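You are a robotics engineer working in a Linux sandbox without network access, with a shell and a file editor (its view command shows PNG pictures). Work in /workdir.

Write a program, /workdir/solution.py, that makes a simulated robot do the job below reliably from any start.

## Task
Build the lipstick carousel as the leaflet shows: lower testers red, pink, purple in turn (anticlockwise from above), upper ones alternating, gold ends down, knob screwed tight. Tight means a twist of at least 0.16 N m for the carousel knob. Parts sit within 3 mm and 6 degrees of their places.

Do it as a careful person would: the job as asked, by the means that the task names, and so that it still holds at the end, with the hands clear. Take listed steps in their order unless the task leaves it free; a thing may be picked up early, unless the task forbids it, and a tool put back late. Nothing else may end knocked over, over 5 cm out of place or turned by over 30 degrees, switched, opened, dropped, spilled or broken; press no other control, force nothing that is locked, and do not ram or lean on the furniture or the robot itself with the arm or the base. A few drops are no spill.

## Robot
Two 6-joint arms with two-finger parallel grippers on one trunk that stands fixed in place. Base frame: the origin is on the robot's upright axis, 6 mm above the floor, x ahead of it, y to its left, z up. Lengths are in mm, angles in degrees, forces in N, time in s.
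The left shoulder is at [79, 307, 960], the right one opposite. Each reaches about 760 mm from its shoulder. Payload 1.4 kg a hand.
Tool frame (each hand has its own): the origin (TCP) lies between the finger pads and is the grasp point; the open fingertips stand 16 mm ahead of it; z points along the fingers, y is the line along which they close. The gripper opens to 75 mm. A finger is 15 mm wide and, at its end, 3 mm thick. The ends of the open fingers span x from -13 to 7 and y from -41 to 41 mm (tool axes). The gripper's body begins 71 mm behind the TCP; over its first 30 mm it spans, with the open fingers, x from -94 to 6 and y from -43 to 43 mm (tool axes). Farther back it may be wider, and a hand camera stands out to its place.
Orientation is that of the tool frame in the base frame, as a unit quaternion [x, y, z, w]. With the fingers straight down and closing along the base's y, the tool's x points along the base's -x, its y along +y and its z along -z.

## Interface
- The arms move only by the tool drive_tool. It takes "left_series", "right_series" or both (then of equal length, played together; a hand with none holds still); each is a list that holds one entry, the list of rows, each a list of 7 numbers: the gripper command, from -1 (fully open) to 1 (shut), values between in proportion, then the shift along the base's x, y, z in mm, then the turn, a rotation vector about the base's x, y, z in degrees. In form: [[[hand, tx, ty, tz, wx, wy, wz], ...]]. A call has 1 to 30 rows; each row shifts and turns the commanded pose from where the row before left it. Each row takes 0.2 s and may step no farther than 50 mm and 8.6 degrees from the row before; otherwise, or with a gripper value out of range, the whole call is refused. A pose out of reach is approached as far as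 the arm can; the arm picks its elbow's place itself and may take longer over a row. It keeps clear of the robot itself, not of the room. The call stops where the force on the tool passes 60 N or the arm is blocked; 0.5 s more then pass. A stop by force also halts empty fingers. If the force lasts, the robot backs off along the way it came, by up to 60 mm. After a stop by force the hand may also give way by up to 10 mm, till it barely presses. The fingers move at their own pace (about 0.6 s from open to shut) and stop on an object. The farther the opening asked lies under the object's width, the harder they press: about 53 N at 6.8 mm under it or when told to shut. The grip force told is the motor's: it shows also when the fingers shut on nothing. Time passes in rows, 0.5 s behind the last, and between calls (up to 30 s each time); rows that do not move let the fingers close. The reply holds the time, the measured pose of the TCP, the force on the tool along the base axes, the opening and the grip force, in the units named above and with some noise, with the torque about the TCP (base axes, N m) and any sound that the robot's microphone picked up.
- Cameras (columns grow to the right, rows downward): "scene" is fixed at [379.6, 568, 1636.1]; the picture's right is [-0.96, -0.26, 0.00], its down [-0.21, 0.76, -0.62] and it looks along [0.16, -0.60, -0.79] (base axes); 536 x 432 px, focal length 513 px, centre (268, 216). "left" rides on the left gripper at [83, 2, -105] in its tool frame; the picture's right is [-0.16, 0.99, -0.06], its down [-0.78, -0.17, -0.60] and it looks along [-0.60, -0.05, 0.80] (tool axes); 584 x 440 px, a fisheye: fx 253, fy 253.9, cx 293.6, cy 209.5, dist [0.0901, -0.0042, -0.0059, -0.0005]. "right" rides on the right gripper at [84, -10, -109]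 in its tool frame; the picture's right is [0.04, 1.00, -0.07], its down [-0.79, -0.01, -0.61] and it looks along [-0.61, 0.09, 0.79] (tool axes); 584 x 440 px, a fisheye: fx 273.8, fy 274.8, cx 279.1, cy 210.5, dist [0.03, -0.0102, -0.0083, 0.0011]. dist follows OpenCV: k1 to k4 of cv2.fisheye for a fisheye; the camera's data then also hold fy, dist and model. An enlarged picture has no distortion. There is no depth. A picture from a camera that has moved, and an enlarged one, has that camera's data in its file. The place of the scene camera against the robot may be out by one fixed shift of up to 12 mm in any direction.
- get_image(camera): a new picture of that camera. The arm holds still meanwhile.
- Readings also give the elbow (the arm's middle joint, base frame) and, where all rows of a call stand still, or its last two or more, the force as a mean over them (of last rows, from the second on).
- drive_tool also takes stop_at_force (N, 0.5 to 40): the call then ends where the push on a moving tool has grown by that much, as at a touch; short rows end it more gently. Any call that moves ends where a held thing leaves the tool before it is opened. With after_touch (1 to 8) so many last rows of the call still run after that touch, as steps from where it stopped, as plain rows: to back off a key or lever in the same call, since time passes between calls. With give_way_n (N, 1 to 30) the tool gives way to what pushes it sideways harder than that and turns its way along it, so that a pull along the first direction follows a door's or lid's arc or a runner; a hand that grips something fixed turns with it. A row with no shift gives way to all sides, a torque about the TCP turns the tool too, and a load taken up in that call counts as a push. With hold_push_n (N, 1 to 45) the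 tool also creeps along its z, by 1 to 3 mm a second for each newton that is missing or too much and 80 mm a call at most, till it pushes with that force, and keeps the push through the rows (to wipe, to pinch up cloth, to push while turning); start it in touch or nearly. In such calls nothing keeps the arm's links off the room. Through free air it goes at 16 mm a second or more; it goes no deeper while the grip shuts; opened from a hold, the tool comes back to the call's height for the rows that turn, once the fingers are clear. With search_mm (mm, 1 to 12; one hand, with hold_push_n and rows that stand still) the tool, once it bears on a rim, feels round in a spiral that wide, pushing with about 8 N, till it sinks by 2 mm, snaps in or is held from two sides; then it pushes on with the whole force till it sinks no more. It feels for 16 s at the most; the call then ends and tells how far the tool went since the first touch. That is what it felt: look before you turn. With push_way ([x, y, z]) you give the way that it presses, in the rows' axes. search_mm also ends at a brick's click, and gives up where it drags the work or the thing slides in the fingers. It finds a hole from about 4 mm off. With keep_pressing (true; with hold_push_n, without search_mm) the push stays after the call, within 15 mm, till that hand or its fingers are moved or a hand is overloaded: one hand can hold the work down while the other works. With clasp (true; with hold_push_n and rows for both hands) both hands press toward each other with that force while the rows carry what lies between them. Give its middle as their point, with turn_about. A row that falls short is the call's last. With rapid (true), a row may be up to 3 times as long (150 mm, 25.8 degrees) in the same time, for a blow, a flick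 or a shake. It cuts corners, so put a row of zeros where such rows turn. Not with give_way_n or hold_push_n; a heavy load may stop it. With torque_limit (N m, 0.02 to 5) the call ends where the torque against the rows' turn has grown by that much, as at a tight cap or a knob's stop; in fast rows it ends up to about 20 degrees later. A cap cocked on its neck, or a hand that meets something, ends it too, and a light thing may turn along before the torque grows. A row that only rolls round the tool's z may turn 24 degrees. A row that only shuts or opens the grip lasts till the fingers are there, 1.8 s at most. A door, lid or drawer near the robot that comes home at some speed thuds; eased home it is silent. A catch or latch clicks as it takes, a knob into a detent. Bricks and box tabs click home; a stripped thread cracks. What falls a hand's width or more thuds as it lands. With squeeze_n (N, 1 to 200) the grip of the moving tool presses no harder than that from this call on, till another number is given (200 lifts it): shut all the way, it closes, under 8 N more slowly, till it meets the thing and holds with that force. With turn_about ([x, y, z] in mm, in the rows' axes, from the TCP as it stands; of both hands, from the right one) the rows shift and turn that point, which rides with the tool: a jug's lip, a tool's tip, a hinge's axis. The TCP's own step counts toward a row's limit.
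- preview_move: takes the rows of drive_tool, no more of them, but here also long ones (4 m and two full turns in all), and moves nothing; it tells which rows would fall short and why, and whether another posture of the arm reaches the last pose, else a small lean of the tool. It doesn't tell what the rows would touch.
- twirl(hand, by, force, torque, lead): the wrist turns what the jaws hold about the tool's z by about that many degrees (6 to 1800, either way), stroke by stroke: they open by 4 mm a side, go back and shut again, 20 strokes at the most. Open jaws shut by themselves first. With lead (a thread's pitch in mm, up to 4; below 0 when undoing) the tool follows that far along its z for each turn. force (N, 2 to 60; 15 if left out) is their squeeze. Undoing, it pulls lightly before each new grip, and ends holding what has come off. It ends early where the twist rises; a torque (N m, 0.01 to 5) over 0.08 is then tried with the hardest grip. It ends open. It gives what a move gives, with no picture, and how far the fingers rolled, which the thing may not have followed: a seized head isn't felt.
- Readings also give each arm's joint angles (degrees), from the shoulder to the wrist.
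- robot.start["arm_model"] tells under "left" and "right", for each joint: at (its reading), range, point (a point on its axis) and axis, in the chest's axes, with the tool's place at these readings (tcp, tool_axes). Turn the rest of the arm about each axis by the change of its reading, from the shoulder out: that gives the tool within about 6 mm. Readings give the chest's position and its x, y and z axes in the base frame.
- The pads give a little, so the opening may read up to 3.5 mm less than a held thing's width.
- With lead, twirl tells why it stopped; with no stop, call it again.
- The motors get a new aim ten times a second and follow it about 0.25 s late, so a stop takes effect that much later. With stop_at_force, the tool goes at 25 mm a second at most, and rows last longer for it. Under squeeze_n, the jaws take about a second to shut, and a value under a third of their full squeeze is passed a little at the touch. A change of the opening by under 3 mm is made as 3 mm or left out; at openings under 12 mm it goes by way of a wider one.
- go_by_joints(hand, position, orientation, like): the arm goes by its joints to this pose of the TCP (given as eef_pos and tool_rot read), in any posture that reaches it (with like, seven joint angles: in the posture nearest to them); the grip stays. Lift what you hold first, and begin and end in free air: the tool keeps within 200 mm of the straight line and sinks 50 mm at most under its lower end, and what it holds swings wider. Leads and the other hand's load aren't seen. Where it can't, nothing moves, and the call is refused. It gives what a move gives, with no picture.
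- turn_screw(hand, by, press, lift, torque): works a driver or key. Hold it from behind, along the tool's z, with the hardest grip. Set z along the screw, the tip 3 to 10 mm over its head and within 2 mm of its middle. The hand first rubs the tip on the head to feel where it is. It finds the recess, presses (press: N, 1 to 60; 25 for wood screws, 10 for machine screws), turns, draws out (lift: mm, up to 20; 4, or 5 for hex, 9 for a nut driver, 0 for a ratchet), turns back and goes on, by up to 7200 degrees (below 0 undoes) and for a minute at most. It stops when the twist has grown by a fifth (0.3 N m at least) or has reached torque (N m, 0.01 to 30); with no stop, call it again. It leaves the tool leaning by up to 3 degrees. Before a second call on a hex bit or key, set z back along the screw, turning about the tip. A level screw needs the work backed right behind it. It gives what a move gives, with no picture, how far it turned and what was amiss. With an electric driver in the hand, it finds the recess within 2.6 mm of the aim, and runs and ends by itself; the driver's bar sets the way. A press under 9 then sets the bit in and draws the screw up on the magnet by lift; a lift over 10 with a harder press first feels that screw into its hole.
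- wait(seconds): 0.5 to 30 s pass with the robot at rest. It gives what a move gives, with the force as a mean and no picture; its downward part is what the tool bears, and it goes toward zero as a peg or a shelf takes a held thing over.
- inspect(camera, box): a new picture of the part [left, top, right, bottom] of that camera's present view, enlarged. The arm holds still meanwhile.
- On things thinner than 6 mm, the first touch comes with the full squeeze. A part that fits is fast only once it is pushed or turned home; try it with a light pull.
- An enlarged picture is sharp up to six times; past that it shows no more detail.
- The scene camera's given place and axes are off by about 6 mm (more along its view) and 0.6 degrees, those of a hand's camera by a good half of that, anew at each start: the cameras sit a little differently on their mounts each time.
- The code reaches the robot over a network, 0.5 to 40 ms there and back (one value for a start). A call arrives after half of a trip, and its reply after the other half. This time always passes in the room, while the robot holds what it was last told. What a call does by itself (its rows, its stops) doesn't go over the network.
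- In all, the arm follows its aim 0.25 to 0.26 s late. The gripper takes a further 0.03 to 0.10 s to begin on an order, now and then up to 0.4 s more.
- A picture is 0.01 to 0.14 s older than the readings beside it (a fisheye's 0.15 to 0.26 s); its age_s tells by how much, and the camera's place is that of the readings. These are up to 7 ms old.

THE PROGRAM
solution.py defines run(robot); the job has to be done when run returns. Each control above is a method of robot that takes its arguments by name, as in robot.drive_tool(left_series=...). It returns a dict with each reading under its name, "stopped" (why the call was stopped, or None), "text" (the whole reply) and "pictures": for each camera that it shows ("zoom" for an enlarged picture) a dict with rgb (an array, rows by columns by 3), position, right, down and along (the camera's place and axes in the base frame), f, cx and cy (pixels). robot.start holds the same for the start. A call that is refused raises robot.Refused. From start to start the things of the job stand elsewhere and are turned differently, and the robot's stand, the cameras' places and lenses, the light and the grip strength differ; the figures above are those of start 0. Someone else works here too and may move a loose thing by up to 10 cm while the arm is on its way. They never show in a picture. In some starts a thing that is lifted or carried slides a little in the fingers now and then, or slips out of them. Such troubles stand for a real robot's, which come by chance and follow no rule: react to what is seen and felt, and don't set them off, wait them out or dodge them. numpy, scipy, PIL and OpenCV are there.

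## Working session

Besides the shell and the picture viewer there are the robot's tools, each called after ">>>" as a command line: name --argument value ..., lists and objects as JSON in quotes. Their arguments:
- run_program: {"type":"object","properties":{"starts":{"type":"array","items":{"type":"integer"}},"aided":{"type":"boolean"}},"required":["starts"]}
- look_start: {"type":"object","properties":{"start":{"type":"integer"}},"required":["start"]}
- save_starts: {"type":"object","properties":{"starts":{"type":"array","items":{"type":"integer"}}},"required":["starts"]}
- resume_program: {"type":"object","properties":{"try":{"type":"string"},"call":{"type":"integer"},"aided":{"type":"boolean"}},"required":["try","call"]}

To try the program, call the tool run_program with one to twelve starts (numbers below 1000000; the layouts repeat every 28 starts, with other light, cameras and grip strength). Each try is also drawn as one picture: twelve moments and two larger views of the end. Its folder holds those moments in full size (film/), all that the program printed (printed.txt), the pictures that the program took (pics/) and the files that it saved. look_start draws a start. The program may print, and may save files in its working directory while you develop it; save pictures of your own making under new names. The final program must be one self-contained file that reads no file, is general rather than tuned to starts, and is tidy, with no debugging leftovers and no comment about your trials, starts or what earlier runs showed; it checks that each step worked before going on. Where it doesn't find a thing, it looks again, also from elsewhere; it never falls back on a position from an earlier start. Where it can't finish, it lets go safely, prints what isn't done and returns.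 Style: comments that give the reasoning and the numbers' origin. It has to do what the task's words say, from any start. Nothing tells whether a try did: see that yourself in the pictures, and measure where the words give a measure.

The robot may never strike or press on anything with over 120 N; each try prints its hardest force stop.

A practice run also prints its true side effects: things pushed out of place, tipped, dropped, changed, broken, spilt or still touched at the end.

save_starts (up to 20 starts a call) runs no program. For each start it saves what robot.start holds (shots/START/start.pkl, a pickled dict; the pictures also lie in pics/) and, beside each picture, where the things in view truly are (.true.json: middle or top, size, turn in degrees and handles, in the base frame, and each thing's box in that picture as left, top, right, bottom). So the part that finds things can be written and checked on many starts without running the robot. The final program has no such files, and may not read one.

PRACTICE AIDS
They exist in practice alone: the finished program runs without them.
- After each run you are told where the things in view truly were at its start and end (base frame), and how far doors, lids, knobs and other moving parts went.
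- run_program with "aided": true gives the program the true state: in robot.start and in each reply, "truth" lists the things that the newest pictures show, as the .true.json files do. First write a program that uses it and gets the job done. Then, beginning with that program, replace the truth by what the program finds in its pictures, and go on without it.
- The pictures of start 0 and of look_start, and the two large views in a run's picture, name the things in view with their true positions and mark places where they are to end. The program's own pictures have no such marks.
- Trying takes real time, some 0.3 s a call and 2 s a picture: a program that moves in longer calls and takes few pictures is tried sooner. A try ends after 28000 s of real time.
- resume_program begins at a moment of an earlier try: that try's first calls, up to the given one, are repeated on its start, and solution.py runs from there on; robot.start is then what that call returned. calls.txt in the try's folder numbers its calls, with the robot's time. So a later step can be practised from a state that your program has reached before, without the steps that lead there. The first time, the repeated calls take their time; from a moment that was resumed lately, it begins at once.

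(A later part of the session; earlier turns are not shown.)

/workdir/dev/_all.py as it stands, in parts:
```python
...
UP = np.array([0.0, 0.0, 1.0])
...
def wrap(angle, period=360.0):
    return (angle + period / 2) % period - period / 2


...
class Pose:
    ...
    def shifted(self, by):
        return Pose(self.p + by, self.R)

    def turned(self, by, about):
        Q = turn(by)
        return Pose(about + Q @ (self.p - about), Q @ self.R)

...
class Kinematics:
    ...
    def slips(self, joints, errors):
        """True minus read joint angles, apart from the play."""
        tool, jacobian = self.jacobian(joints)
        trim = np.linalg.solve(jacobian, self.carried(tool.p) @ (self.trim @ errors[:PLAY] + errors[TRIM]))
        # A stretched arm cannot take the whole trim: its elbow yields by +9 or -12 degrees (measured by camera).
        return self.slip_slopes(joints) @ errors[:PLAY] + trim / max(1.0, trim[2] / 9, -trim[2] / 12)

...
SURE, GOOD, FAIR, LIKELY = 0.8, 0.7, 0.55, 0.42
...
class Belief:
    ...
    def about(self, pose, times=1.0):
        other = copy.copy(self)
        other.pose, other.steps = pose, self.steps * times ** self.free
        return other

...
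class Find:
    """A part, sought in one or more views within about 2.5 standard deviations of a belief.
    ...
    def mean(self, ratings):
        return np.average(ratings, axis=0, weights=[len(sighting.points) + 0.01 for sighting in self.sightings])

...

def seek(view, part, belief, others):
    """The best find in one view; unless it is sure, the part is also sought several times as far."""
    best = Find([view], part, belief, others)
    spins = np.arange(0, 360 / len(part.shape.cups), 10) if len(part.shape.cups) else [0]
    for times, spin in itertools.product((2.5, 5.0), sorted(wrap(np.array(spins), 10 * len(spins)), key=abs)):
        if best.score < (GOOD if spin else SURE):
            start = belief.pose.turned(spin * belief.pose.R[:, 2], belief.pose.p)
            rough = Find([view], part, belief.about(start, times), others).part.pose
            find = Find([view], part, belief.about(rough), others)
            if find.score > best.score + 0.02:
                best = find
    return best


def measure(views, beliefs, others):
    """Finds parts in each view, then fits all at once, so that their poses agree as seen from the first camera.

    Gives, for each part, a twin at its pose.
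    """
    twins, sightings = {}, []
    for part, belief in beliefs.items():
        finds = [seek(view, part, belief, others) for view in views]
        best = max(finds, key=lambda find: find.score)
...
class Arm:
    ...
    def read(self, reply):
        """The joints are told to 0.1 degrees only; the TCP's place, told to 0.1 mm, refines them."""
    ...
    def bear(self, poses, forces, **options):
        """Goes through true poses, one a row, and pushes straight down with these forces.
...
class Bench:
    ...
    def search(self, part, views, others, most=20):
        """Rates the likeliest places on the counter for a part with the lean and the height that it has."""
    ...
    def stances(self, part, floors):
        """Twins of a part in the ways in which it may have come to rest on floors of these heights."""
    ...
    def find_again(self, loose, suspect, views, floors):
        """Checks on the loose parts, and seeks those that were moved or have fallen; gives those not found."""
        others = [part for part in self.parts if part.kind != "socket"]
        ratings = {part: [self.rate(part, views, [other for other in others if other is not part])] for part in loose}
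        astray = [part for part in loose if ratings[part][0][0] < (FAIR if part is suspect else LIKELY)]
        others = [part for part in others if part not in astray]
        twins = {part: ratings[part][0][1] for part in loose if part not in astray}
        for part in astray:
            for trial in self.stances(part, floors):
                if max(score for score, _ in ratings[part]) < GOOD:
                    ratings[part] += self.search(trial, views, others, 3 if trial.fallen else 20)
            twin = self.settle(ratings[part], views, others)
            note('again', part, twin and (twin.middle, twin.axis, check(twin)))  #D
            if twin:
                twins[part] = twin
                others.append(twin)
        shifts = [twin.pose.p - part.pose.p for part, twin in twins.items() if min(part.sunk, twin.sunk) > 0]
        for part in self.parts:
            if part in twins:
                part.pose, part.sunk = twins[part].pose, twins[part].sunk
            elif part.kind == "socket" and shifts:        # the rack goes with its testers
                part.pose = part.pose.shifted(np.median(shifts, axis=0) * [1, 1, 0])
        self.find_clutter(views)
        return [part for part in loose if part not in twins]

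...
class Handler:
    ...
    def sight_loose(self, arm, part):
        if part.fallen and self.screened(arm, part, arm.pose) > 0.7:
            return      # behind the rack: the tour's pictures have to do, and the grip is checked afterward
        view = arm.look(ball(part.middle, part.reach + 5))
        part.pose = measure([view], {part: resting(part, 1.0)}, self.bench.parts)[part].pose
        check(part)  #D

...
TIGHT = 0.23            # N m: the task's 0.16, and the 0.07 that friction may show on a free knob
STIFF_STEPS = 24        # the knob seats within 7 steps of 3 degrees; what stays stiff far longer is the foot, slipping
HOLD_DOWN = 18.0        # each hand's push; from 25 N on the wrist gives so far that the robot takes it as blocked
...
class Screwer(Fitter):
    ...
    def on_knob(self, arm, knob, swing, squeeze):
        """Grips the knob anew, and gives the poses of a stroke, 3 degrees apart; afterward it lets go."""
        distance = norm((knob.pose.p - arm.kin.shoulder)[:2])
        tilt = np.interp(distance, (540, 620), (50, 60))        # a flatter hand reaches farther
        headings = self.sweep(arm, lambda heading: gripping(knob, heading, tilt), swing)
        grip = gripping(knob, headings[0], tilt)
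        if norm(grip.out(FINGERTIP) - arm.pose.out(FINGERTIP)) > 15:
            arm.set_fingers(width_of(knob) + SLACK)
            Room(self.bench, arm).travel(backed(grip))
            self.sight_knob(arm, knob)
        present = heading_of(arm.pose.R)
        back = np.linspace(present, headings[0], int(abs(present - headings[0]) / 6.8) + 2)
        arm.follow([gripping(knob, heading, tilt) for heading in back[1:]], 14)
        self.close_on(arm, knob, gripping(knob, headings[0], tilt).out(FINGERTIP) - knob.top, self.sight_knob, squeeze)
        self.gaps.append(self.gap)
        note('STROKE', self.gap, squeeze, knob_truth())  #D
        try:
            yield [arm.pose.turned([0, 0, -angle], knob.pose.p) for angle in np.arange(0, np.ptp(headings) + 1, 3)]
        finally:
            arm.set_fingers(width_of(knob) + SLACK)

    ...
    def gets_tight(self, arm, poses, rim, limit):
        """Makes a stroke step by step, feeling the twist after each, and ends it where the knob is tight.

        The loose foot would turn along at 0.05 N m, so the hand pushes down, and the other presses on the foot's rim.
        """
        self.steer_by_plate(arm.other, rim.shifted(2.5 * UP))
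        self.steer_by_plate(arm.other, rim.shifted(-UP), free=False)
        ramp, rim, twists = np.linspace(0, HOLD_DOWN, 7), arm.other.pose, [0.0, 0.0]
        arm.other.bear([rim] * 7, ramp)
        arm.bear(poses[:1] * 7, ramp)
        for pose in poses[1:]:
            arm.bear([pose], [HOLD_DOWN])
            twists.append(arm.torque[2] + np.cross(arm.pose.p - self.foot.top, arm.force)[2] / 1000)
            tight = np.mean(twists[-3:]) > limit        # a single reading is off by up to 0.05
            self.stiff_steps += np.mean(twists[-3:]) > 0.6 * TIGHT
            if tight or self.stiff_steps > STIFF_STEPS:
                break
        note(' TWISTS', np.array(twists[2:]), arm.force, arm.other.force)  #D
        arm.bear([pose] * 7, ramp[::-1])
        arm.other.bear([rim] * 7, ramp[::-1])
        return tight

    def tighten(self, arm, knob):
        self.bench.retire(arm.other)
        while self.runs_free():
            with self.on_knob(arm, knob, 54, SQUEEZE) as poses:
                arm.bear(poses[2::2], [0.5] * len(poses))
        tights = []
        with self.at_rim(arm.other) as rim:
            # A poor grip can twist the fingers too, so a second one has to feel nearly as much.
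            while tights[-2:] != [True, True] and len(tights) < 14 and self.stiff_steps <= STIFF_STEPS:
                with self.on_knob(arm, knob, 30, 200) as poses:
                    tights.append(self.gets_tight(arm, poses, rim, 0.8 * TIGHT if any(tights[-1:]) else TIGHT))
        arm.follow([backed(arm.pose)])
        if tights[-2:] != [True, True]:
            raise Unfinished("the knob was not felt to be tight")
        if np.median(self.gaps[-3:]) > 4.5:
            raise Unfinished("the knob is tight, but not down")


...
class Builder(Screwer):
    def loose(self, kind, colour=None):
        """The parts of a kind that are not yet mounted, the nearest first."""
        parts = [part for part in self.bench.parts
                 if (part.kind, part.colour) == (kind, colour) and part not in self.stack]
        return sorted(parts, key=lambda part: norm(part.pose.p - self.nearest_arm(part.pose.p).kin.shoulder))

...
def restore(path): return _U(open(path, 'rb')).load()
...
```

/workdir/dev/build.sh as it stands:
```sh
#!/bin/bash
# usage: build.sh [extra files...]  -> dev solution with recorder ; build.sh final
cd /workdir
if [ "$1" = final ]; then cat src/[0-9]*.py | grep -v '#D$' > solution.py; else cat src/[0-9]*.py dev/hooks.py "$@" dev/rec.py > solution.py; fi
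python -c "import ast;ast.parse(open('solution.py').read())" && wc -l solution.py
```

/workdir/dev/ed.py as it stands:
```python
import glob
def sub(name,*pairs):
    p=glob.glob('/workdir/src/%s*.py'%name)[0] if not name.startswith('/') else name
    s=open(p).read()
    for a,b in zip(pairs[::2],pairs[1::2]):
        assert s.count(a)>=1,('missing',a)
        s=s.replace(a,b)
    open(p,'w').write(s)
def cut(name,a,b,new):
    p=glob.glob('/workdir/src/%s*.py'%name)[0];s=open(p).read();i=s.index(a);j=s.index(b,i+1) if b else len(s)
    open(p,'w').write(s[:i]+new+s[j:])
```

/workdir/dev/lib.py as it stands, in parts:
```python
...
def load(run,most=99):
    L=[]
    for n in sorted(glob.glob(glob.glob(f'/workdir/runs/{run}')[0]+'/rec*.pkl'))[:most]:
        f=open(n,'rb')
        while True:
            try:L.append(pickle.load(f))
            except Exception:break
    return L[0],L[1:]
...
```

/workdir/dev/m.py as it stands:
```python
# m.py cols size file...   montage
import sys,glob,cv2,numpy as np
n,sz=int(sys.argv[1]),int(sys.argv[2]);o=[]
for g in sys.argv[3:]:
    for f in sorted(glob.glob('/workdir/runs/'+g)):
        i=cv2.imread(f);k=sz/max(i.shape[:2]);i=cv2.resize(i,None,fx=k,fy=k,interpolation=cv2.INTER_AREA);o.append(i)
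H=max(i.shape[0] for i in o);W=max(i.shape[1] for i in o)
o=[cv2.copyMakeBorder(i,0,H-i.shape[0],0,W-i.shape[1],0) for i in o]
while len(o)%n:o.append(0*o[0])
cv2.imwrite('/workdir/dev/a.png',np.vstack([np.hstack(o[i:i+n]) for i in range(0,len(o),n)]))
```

```bash
cd /workdir; for s in 113 114 115 116 117 118 119; do echo == $s $(grep -c STROKE runs/035_start$s/log.txt) $(grep STROKE runs/035_start$s/log.txt | tail -6 | awk '{print $3}'); grep TWISTS runs/035_start$s/log.txt | tail -2 | cut -c1-200; done; grep -E "plan ring|plan knob|drag|TROUBLE|again|set down|put " runs/035_start112/log.txt | cut -c1-150 | head -60
```

```text
== 113 24 3.29 2.89 2.41 2.34 1.99 1.86
805:  TWISTS [0.02 0.05 0.03 0.02 0.08 0.06 0.05 0.04 0.05 0.02 0.03 0.09 0.02 0.04 0.13 0.14 0.07 0.12 0.57] [-1.00 -2.00 19.20] [0.50 0.30 17.70]
818:  TWISTS [0.76] [4.10 -0.80 18.70] [-0.80 -0.60 18.00]
== 114 22 3.05 2.68 2.50 2.30 1.95 2.11
780:  TWISTS [0.52 0.56] [2.70 -1.20 18.10] [-0.40 1.40 18.40]
796:  TWISTS [0.41 0.69] [1.60 -1.50 17.30] [0.30 1.80 16.80]
== 115 27 2.95 2.72 2.33 2.12 1.91 1.78
844:  TWISTS [0.00 -0.00 0.07 -0.01 0.05 0.03 -0.01 0.04 -0.02 0.08 0.01 -0.01 0.07 0.07 0.05 0.05 0.06 0.43 0.50] [-1.80 -2.00 17.50] [-1.70 0.50 18.40]
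860:  TWISTS [0.47 0.54] [1.40 -2.00 18.70] [-0.10 1.00 16.60]
== 116 25 2.78 2.37 2.20 1.96 2.14 1.96
925:  TWISTS [-0.01 0.03 0.04 0.03 0.01 0.06 0.03 0.01 0.01 0.04 0.04 0.06 0.08 0.08 0.16 0.19 0.15 0.19 0.08 0.55] [0.20 -1.60 17.60] [-2.10 1.00 19.30]
938:  TWISTS [0.60] [4.10 -0.70 17.00] [-0.60 2.20 18.80]
== 117 26 2.69 2.37 2.22 2.14 2.08 2.08
833:  TWISTS [0.09 0.07 0.12 0.15 0.09 0.19 0.08 0.16 0.14 0.23 0.43] [1.40 -1.30 17.90] [-1.30 1.20 20.10]
848:  TWISTS [0.30 0.15 0.13] [1.20 -0.80 18.20] [-0.90 2.50 19.90]
== 118 24 3.07 2.67 2.45 2.23 2.03 1.67
806:  TWISTS [0.07 0.06 0.04 0.07 0.10 0.05 0.08 0.11 0.15 0.09 0.11 0.15 0.44] [0.00 -1.40 18.90] [0.10 1.10 17.90]
820:  TWISTS [0.31 0.44] [2.10 0.30 17.60] [0.10 1.60 17.60]
== 119 23 3.61 3.21 2.80 2.14 1.95 1.84
699:  TWISTS [0.07 0.07 0.09 0.10 0.24 0.37] [1.90 -0.90 18.70] [-1.30 2.30 20.10]
714:  TWISTS [0.14 0.23 0.25] [1.00 -0.20 17.40] [-0.30 1.20 19.40]
44: plan ring [702.95 241.09 734.75] 6.00 left <[697.6 241.6 752.2] h-5.2 t45.0>
44: plan ring [673.64 -42.57 734.76] 0.87 right <[669.8 -48.1 751.6] h54.8 t50.0>
44: plan ring [702.95 241.09 734.75] 3.07 left <[696.3 241.7 751.6] h-5.2 t50.0>
44: plan ring [673.64 -42.57 734.76] 2.93 right <[667.9 -46.  751.6] h30.8 t50.0>
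56: put ring (-35.25 9 5)
75: plan ring [673.64 -42.57 734.76] 3.03 right <[669.8 -48.1 751.6] h54.8 t50.0>
75: plan knob [647.39 -284.45 734.70] 5.72 right <[ 642.  -284.6  756.5] h1.5 t45.0>
82: put large plate (-35.09 0 0)
115: put red tester (29.45 0 0)
147: put purple tester (27.50 0 0)
174: put pink tester (9.38 0 0)
209: put red tester (31.60 0 0)
248: put purple tester (29.59 0 0)
289: put pink tester (28.15 0 0)
315: put spacer (-35.55 0 0)
339: plan ring [673.64 -42.57 734.76] 4.84 right <[669.8 -48.1 751.6] h54.8 t50.0>
346: TROUBLE the ring is not seen where it should be
400: again ring ([672.73 -46.01 739.22] [-0.00 -0.00 1.00] None)
404: plan ring [672.74 -46.00 734.67] 5.40 right <[668.8 -51.5 751.5] h54.5 t50.0>
409: TROUBLE the ring is not seen where it should be
457: again ring ([450.23 -341.43 742.69] [0.00 -0.00 1.00] None)
461: plan ring [450.23 -341.43 738.15] -20.00 None None
461: plan ring [450.23 -341.43 738.15] -20.00 None None
461: drag ring -20.00 None
461: TROUBLE the ring is out of reach
506: plan ring [449.76 -341.34 738.11] -20.00 None None
506: plan ring [449.76 -341.34 738.11] -20.00 None None
506: drag ring -20.00 None
506: TROUBLE the ring is out of reach
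549: plan ring [449.63 -340.47 737.80] -20.00 None None
549: plan ring [449.63 -340.47 737.80] -20.00 None None
549: drag ring -20.00 None
549: TROUBLE the ring is out of reach
592: plan ring [449.87 -340.55 737.56] -20.00 None None
592: plan ring [449.87 -340.55 737.56] -20.00 None None
592: drag ring -20.00 None
592: TROUBLE the ring is out of reach
635: again ring ([673.69 -45.93 738.46] [-0.00 -0.00 1.00] None)
635: plan ring [673.69 -45.93 733.91] 4.84 right <[669.8 -51.4 750.7] h54.5 t50.0>
641: TROUBLE the ring is not seen where it should be
689: again ring ([449.96 -341.19 742.84] [0.00 0.00 1.00] None)
693: plan ring [449.96 -341.19 738.29] -20.00 None None
693: plan ring [449.96 -341.19 738.29] -20.00 None None
693: drag ring -20.00 None
693: TROUBLE the ring is out of reach
```

```bash
cd /workdir && awk -F: '($1>=339 && $1<=346)||($1>=404&&$1<=409)||($1>=636&&$1<=641)' runs/035_start112/log.txt | cut -c1-170; grep -E "^(44|4[0-9]|400|45[0-9]|506|635|68[0-9]): +(candidate ring|closer|search ring)" runs/035_start112/log.txt | cut -c1-120 | head -50; python dev/m.py 3 440 '035_start112/d_034[0-6]*' '035_start112/d_040[5-9]*' '035_start112/d_0641*'; cd dev; python - <<'P'
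from lib import *
import re,collections
c=collections.Counter()
for s in range(113,120):
    st,L=load(f'035_start{s}')
    for n,k,r in L:
        for key in r:
            if 'sound' in key or 'heard' in key: c[(key,str(r[key])[:60])]+=1
        for m in re.findall(r'[^\n]*(?:sound|crack|click|thud)[^\n]*',r.get('text','') or ''): c[m[:80]]+=1
print(c)
P
```

```text
339:    find spacer 0.91 0.91 0.90 0.91
339:    find spacer 0.85 0.85 0.72 0.82
339:    meas ((spacer [0.07 0.25 -0.98 -0.29 0.18 0.00])) (0.90 0.57) [-1.11 -6.63 1.55 0.01 -0.00 -0.16]
339: CHECKPOINT 434.80
339: plan ring [673.64 -42.57 734.76] 4.84 right <[669.8 -48.1 751.6] h54.8 t50.0>
340:   move left 12 <[450.9 143.6 971.6] h-65.0 t42.3> miss [0.08 -0.05 0.25 -0.13 0.31 -0.13] F [-0.40 -0.80 -0.30] op 35.60
343:   move right 14 <[651.3 -76.  780.3] h55.0 t50.2> miss [0.06 -0.39 0.71 -0.24 0.22 0.22] F [-1.40 -0.60 -0.10] op 48.60
344:    find ring 0.79 0.88 0.50 0.74
344:    meas ((ring [-2.65 -3.39 -1.32 0.03 -0.05 0.00])) (0.88) [0.00 0.00 0.00 0.00 -0.00 -0.00]
345:   move right 5 <[667.6 -52.3 747.4] h54.7 t50.0> miss [0.08 -0.33 -0.00 0.40 -0.01 0.08] F [4.30 1.20 -0.50] op 48.60
346:    find ring 0.55 0.57 0.45 0.54
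346: TROUBLE the ring is not seen where it should be
346: CHECKPOINT 447.60
404:    find large plate 0.85 0.77 0.93 0.85
404:    find large plate 0.82 0.74 0.97 0.84
404:    meas ((large plate [-1.75 -0.20 0.60 -0.04 -0.05 0.16])) (0.77 0.75) [-0.04 -2.15 -0.11 -0.12 -0.20 -0.09]
404:  plate suits [9.55 0.00 0.12 9.25 0.00 0.12]
404: plan ring [672.74 -46.00 734.67] 5.40 right <[668.8 -51.5 751.5] h54.5 t50.0>
406:   move right 14 <[648.5 -79.4 779.8] h54.5 t50.0> miss [-0.02 -0.04 -0.03 0.03 0.00 -0.01] F [-0.80 -1.00 0.20] op 47.60
407:    find ring 0.79 0.89 0.50 0.74
407:    meas ((ring [-2.15 0.04 -0.98 0.05 -0.03 -0.00])) (0.89) [0.00 -0.00 0.00 0.00 -0.00 -0.00]
408:   move right 5 <[666.2 -51.1 749.4] h54.6 t49.9> miss [0.01 -0.39 0.67 -0.51 0.20 -0.08] F [4.00 0.60 -1.80] op 47.60
409:    find ring 0.55 0.53 0.47 0.54
409: TROUBLE the ring is not seen where it should be
409: CHECKPOINT 557.00
636:   move left 14 <[448.3 146.1 968.3] h-65.0 t41.6> miss [0.01 -0.28 0.09 -0.34 -0.16 0.14] F [-0.60 0.70 -0.30] op 74.60
638:   move right 28 <[651.1 -79.4 782.7] h54.3 t50.4> miss [0.03 0.27 -0.10 0.29 -0.00 -0.19] F [-1.60 -0.80 -0.70] op 47.60
639:    find ring 0.76 0.88 0.50 0.72
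639:    meas ((ring [-2.72 0.07 -0.47 0.02 -0.05 0.00])) (0.88) [0.00 -0.00 0.00 0.00 -0.00 -0.00]
640:   move right 5 <[666.4 -51.1 747.6] h54.7 t50.1> miss [0.01 -0.18 -0.29 0.44 0.22 0.14] F [3.50 0.40 1.60] op 47.60
641:    find ring 0.65 0.59 0.04 0.43
641: TROUBLE the ring is not seen where it should be
641: CHECKPOINT 897.60
44:   candidate ring [673.31 -42.61 738.93] 0.00 0.60 0.60
44:   candidate ring [702.02 241.52 739.59] 0.05 0.66 0.66
44:   candidate ring [737.21 -87.29 739.61] 0.01 0.25 0.25
44:   candidate ring [827.90 284.50 739.96] 0.01 0.36 0.36
44:   candidate ring [760.87 25.65 739.70] 0.02 0.31 0.31
44:   candidate ring [753.50 -21.19 740.20] 0.00 0.33 0.33
44: search ring [702.02 241.53 735.06]
44:   candidate ring [673.31 -42.61 738.93] 0.00 0.60 0.60
44:   candidate ring [737.21 -87.29 739.61] 0.01 0.25 0.25
44:   candidate ring [827.90 284.50 739.96] 0.01 0.36 0.36
44:   candidate ring [760.87 25.65 739.70] 0.02 0.31 0.31
44:   candidate ring [753.50 -21.19 740.20] 0.00 0.33 0.33
44:   candidate ring [777.89 75.76 739.80] 0.00 0.31 0.31
44: search ring [673.31 -42.61 734.39]
457:   candidate ring [673.83 -45.15 738.48] 0.00 0.54 0.54
457:   candidate ring [673.76 -45.36 738.86] 0.01 0.56 0.56
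457:   candidate ring [742.55 -92.97 739.08] 0.00 0.25 0.25
457:   candidate ring [762.67 7.68 739.09] 0.01 0.27 0.27
457:   candidate ring [827.86 284.73 739.36] 0.01 0.34 0.34
457:   candidate ring [809.30 207.10 739.44] 0.01 0.29 0.29
457:   candidate ring [780.32 96.77 738.92] 0.01 0.23 0.23
457:   candidate ring [738.22 -85.27 742.80] 0.01 0.25 0.25
457:   candidate ring [795.25 195.11 743.49] 0.01 0.23 0.23
457:   candidate ring [757.63 9.48 742.75] 0.01 0.27 0.27
457:   candidate ring [671.59 -48.56 741.61] 0.00 0.50 0.50
457:   candidate ring [759.44 21.65 743.77] 0.01 0.27 0.27
457:   candidate ring [776.38 99.36 743.78] 0.01 0.24 0.24
457:   candidate ring [820.85 285.50 743.43] 0.01 0.37 0.37
457:   candidate ring [776.08 72.07 743.76] 0.02 0.30 0.30
457:   candidate ring [781.59 148.64 743.29] 0.01 0.28 0.28
457:   candidate ring [661.97 197.88 742.49] 0.01 0.41 0.41
457:   candidate ring [439.26 -160.55 742.54] 0.01 0.40 0.40
457:   candidate ring [391.04 -340.83 744.13] 0.01 0.21 0.21
457:   candidate ring [450.23 -341.43 742.69] 0.01 0.57 0.57
457:   candidate ring [755.14 -95.76 770.98] 0.01 0.00 0.00
457:   candidate ring [770.35 228.45 771.79] 0.00 0.26 0.26
457:   candidate ring [715.61 -39.18 770.73] 0.02 0.16 0.16
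457:   candidate ring [728.97 58.43 771.20] 0.01 0.26 0.26
457:   candidate ring [745.88 113.19 772.07] 0.02 0.27 0.27
457:   candidate ring [728.79 20.78 770.80] 0.00 0.27 0.27
457:   candidate ring [756.79 -10.55 770.69] 0.01 0.00 0.00
457:   candidate ring [449.42 -345.37 770.59] 0.01 0.32 0.32
457:   candidate ring [434.94 -164.46 770.94] 0.00 0.47 0.47
457:   candidate ring [460.43 -251.56 771.00] 0.02 0.39 0.39
457:   candidate ring [814.97 132.65 771.99] 0.01 0.23 0.23
457:   candidate ring [798.16 154.42 770.51] 0.01 0.25 0.25
457:   candidate ring [769.11 59.88 769.85] 0.00 0.26 0.26
457:   candidate ring [324.33 -60.26 770.69] 0.01 0.21 0.21
457:   candidate ring [581.10 215.20 770.67] 0.01 0.37 0.37
457:   candidate ring [477.04 -174.64 770.76] 0.01 0.51 0.51
Counter({('heard', 'thud'): 1, 'heard: thud': 1})
```

View /workdir/dev/a.png

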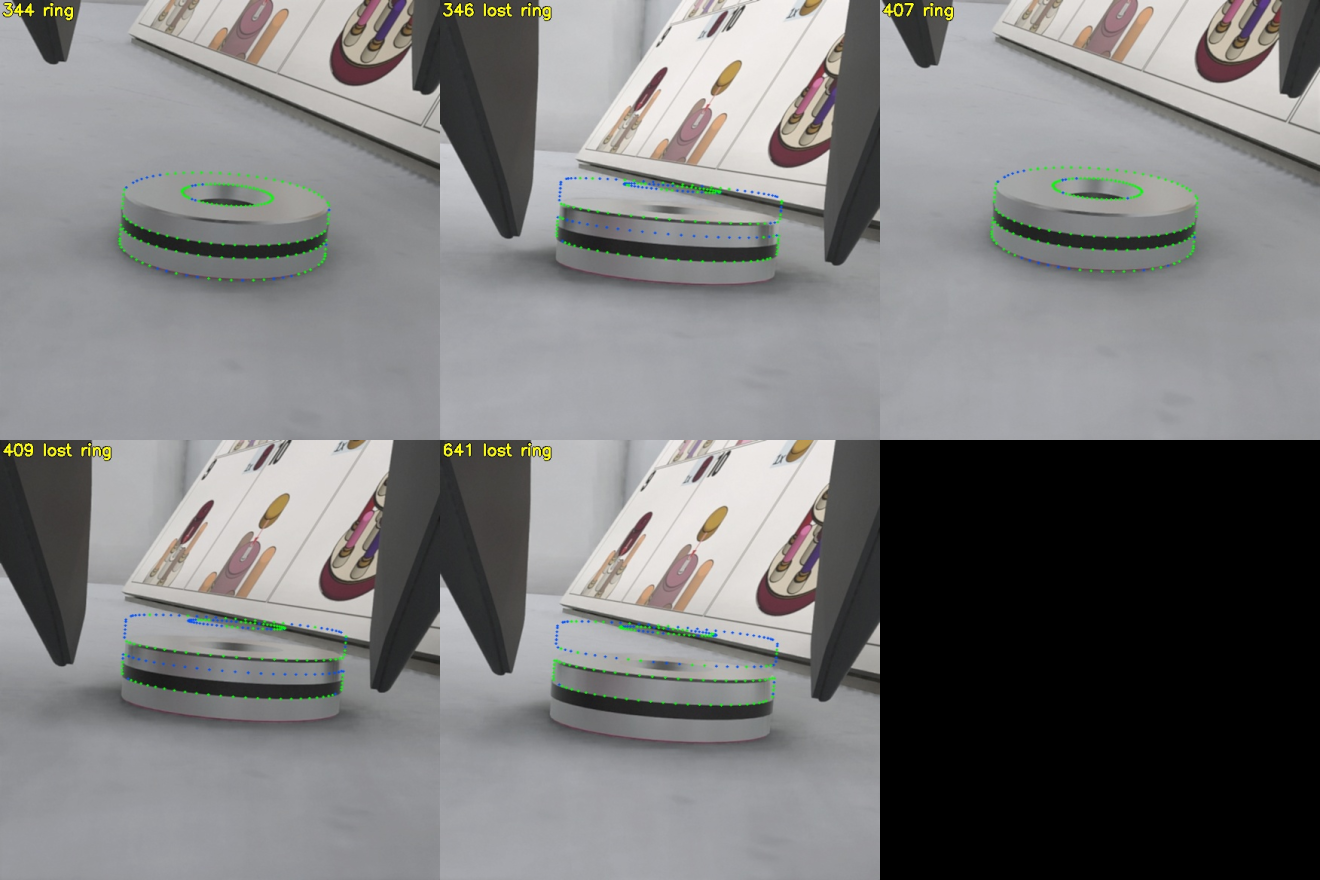

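```bash
cd /workdir && cat > /tmp/e.py <<'P'
import sys; sys.path.insert(0,'dev')
from ed import *
cut('30','def seek(','def measure(','''def seek(view, part, belief, others):
    """The best find in one view; unless it is sure, the part is also sought several times as far."""
    best, pose = Find([view], part, belief, others), belief.pose
    spins = np.arange(0, 360 / len(part.shape.cups), 10) if len(part.shape.cups) else [0]
    trials = list(itertools.product((2.5, 5.0), sorted(wrap(np.array(spins), 10 * len(spins)), key=abs), [0]))
    for times, spin, rise in trials + [(2.5, 0, rise) for rise in (-3, 3, -6, 6)]:      # a stretched arm errs in height
        if best.score < (GOOD if spin or rise else SURE):
            start = pose.turned(spin * pose.R[:, 2], pose.p).shifted(rise * UP)
            rough = Find([view], part, belief.about(start, times), others).part.pose
            find = Find([view], part, belief.about(rough), others)
            if find.score > best.score + (0.08 if rise else 0.02):
                best = find
    return best


''')
sub('60','''        for part in astray:
            for trial in self.stances(part, floors):
                if max(score for score, _ in ratings[part]) < GOOD:
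                    ratings[part] += self.search(trial, views, others, 3 if trial.fallen else 20)
''','''        for part in astray:
            # In doubt it is where it was; and an empty cup of the rack looks much like a ring.
            ratings[part] = [(score + 0.04, twin) for score, twin in ratings[part]]
            taken = others + [other for other in self.parts if (other.kind, part.kind) == ("socket", "ring")]
            for trial in self.stances(part, floors):
                if max(score for score, _ in ratings[part]) < GOOD:
                    ratings[part] += self.search(trial, views, taken, 3 if trial.fallen else 20)
''')
sub('85','STIFF_STEPS = 24        # the knob seats within 7 steps of 3 degrees;','STIFF_STEPS = 36        # the knob seats within 10 steps of 2 degrees;',
'of a stroke, 3 degrees apart','of a stroke, 2 degrees apart','np.ptp(headings) + 1, 3)]','np.ptp(headings) + 1, 2)]',
'arm.bear(poses[2::2], [0.5]','arm.bear(poses[3::3], [0.5]',
'''            tight = np.mean(twists[-3:]) > limit        # a single reading is off by up to 0.05
''','''            tight = max(np.mean(twists[-3:]), twists[-1] - 0.1) > limit     # a single reading scatters by up to 0.1
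''')
P
python /tmp/e.py; dev/build.sh; cat > dev/t43.py <<'P'
# t43.py RUN CK CALL kind : offline sight_loose series from checkpoint
from lib import *
run,c0,c1,kind=sys.argv[1],int(sys.argv[2]),int(sys.argv[3]),sys.argv[4]
st,L=load(run)
b=restore(f'/workdir/runs/{run}/ck_{c0}.pkl');B=b.bench
class R: pass
rb=R();part=b.loose(kind)[0]
for a in B.arms:a.robot=rb
for i,(name,k,r) in enumerate(L[c0:c1]):
    if name=='inspect':
        rb.inspect=lambda **k:r;a=getattr(B,k['camera']);print(c0+i+1,a.reading.joints.round(1),a.kin.straight,a.kin.slips(a.reading.joints,a.kin.errors).round(1));b.sight_loose(a,part)
    elif name!='get_image':
        for a in B.arms:a.read(r)
P
cd dev; python t43.py 035_start112 339 346 ring; cd ..; grep -v -E "find |meas |candidate" runs/035_start116/log.txt | grep -B9 -A8 TROUBLE | cut -c1-190
```

```text
2632 solution.py
344 [ 15.1  72.2  46.1  22.2  61.2 -29.3] 13.774320580988174 [-0.  -4.2  9.  -7.9 -0.7  0.9]
    find ring 0.79 0.88 0.50 0.74
    meas ((ring [-2.65 -3.39 -1.32 0.03 -0.05 0.00])) (0.88) [0.00 0.00 0.00 0.00 -0.00 -0.00]
346 [ 17.   83.7  29.3  26.4  62.8 -27.5] 13.774320580988174 [ 0.  -3.6  9.  -8.1 -0.8  0.9]
    find ring 0.77 0.88 0.51 0.73
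    meas ((ring [0.17 -0.42 -3.54 0.07 -0.22 0.00])) (0.88) [-0.00 0.00 0.00 0.00 -0.00 0.00]
50:  grip miss [-1.06 2.69 -1.04]
51:   move left 2 <[600.9 356.9 760.6] h-34.1 t51.7> miss [0.04 -0.03 0.03 0.17 0.11 -0.01] F [-0.60 0.20 0.00] op 50.20
52:  grip miss [-0.55 -0.29 -0.16]
53:  gripped 35.30 35.77
54:   move left 6 <[600.7 356.6 787.3] h-34.0 t51.3> miss [0.08 -0.34 0.13 -0.32 -0.03 -0.01] F [1.30 0.00 -1.60] op 35.30
54: put ring (-34.65 9 5)
55: HEARD : thud
stopped in row 13 (left hand): the held thing left th {'heard': 'thud'}
55: STOP left stopped in row 13 (left hand): the held thing left the tool; the commanded pose is now the measured one <[ 550.7   57.9 1000.6] h-34.8 t50.1> [-3.70 1.40 -2.30]
55: TROUBLE the left arm stopped: stopped in row 13 (left hand): the held thing left the tool; the commanded pose is now the measured one
55: CHECKPOINT 108.30
56: stack 0.88 0.88 [-1.52 -1.11 0.42 -0.02 -0.00 -0.00]
58:   move left 6 <[ 550.3   57.5 1029.7] h-34.9 t50.1> miss [0.00 -0.00 -0.25 0.22 -0.04 -0.02] F [-0.50 -0.30 0.50] op 49.80
59:   move left 17 <[ 339.7  309.9 1031.8] h-19.9 t10.3> miss [0.18 0.15 0.25 -0.22 0.35 -0.02] F [-0.10 -0.30 -0.80] op 49.80
60:   move right 19 <[ 240.9 -470.3 1002. ] h20.2 t10.2> miss [-0.05 0.06 0.40 -0.19 0.09 0.19] F [0.20 -0.10 0.10] op 74.90
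62:   move left 4 <[ 349.5  279.6 1042.8] h-25.1 t15.2> miss [-0.06 0.12 0.51 -0.47 0.03 -0.01] F [-0.70 0.30 0.00] op 49.80
65:   move left 7 <[ 398.8  151.  1029.8] h-30.1 t14.6> miss [0.11 -0.08 0.09 -0.45 0.13 0.19] F [-0.10 1.00 -0.10] op 74.90
67:   move left 7 <[ 401.2   87.6 1029.5] h-0.1 t22.2> miss [-0.24 -0.34 0.35 0.17 -0.14 -0.09] F [2.50 -1.40 1.30] op 74.90
```

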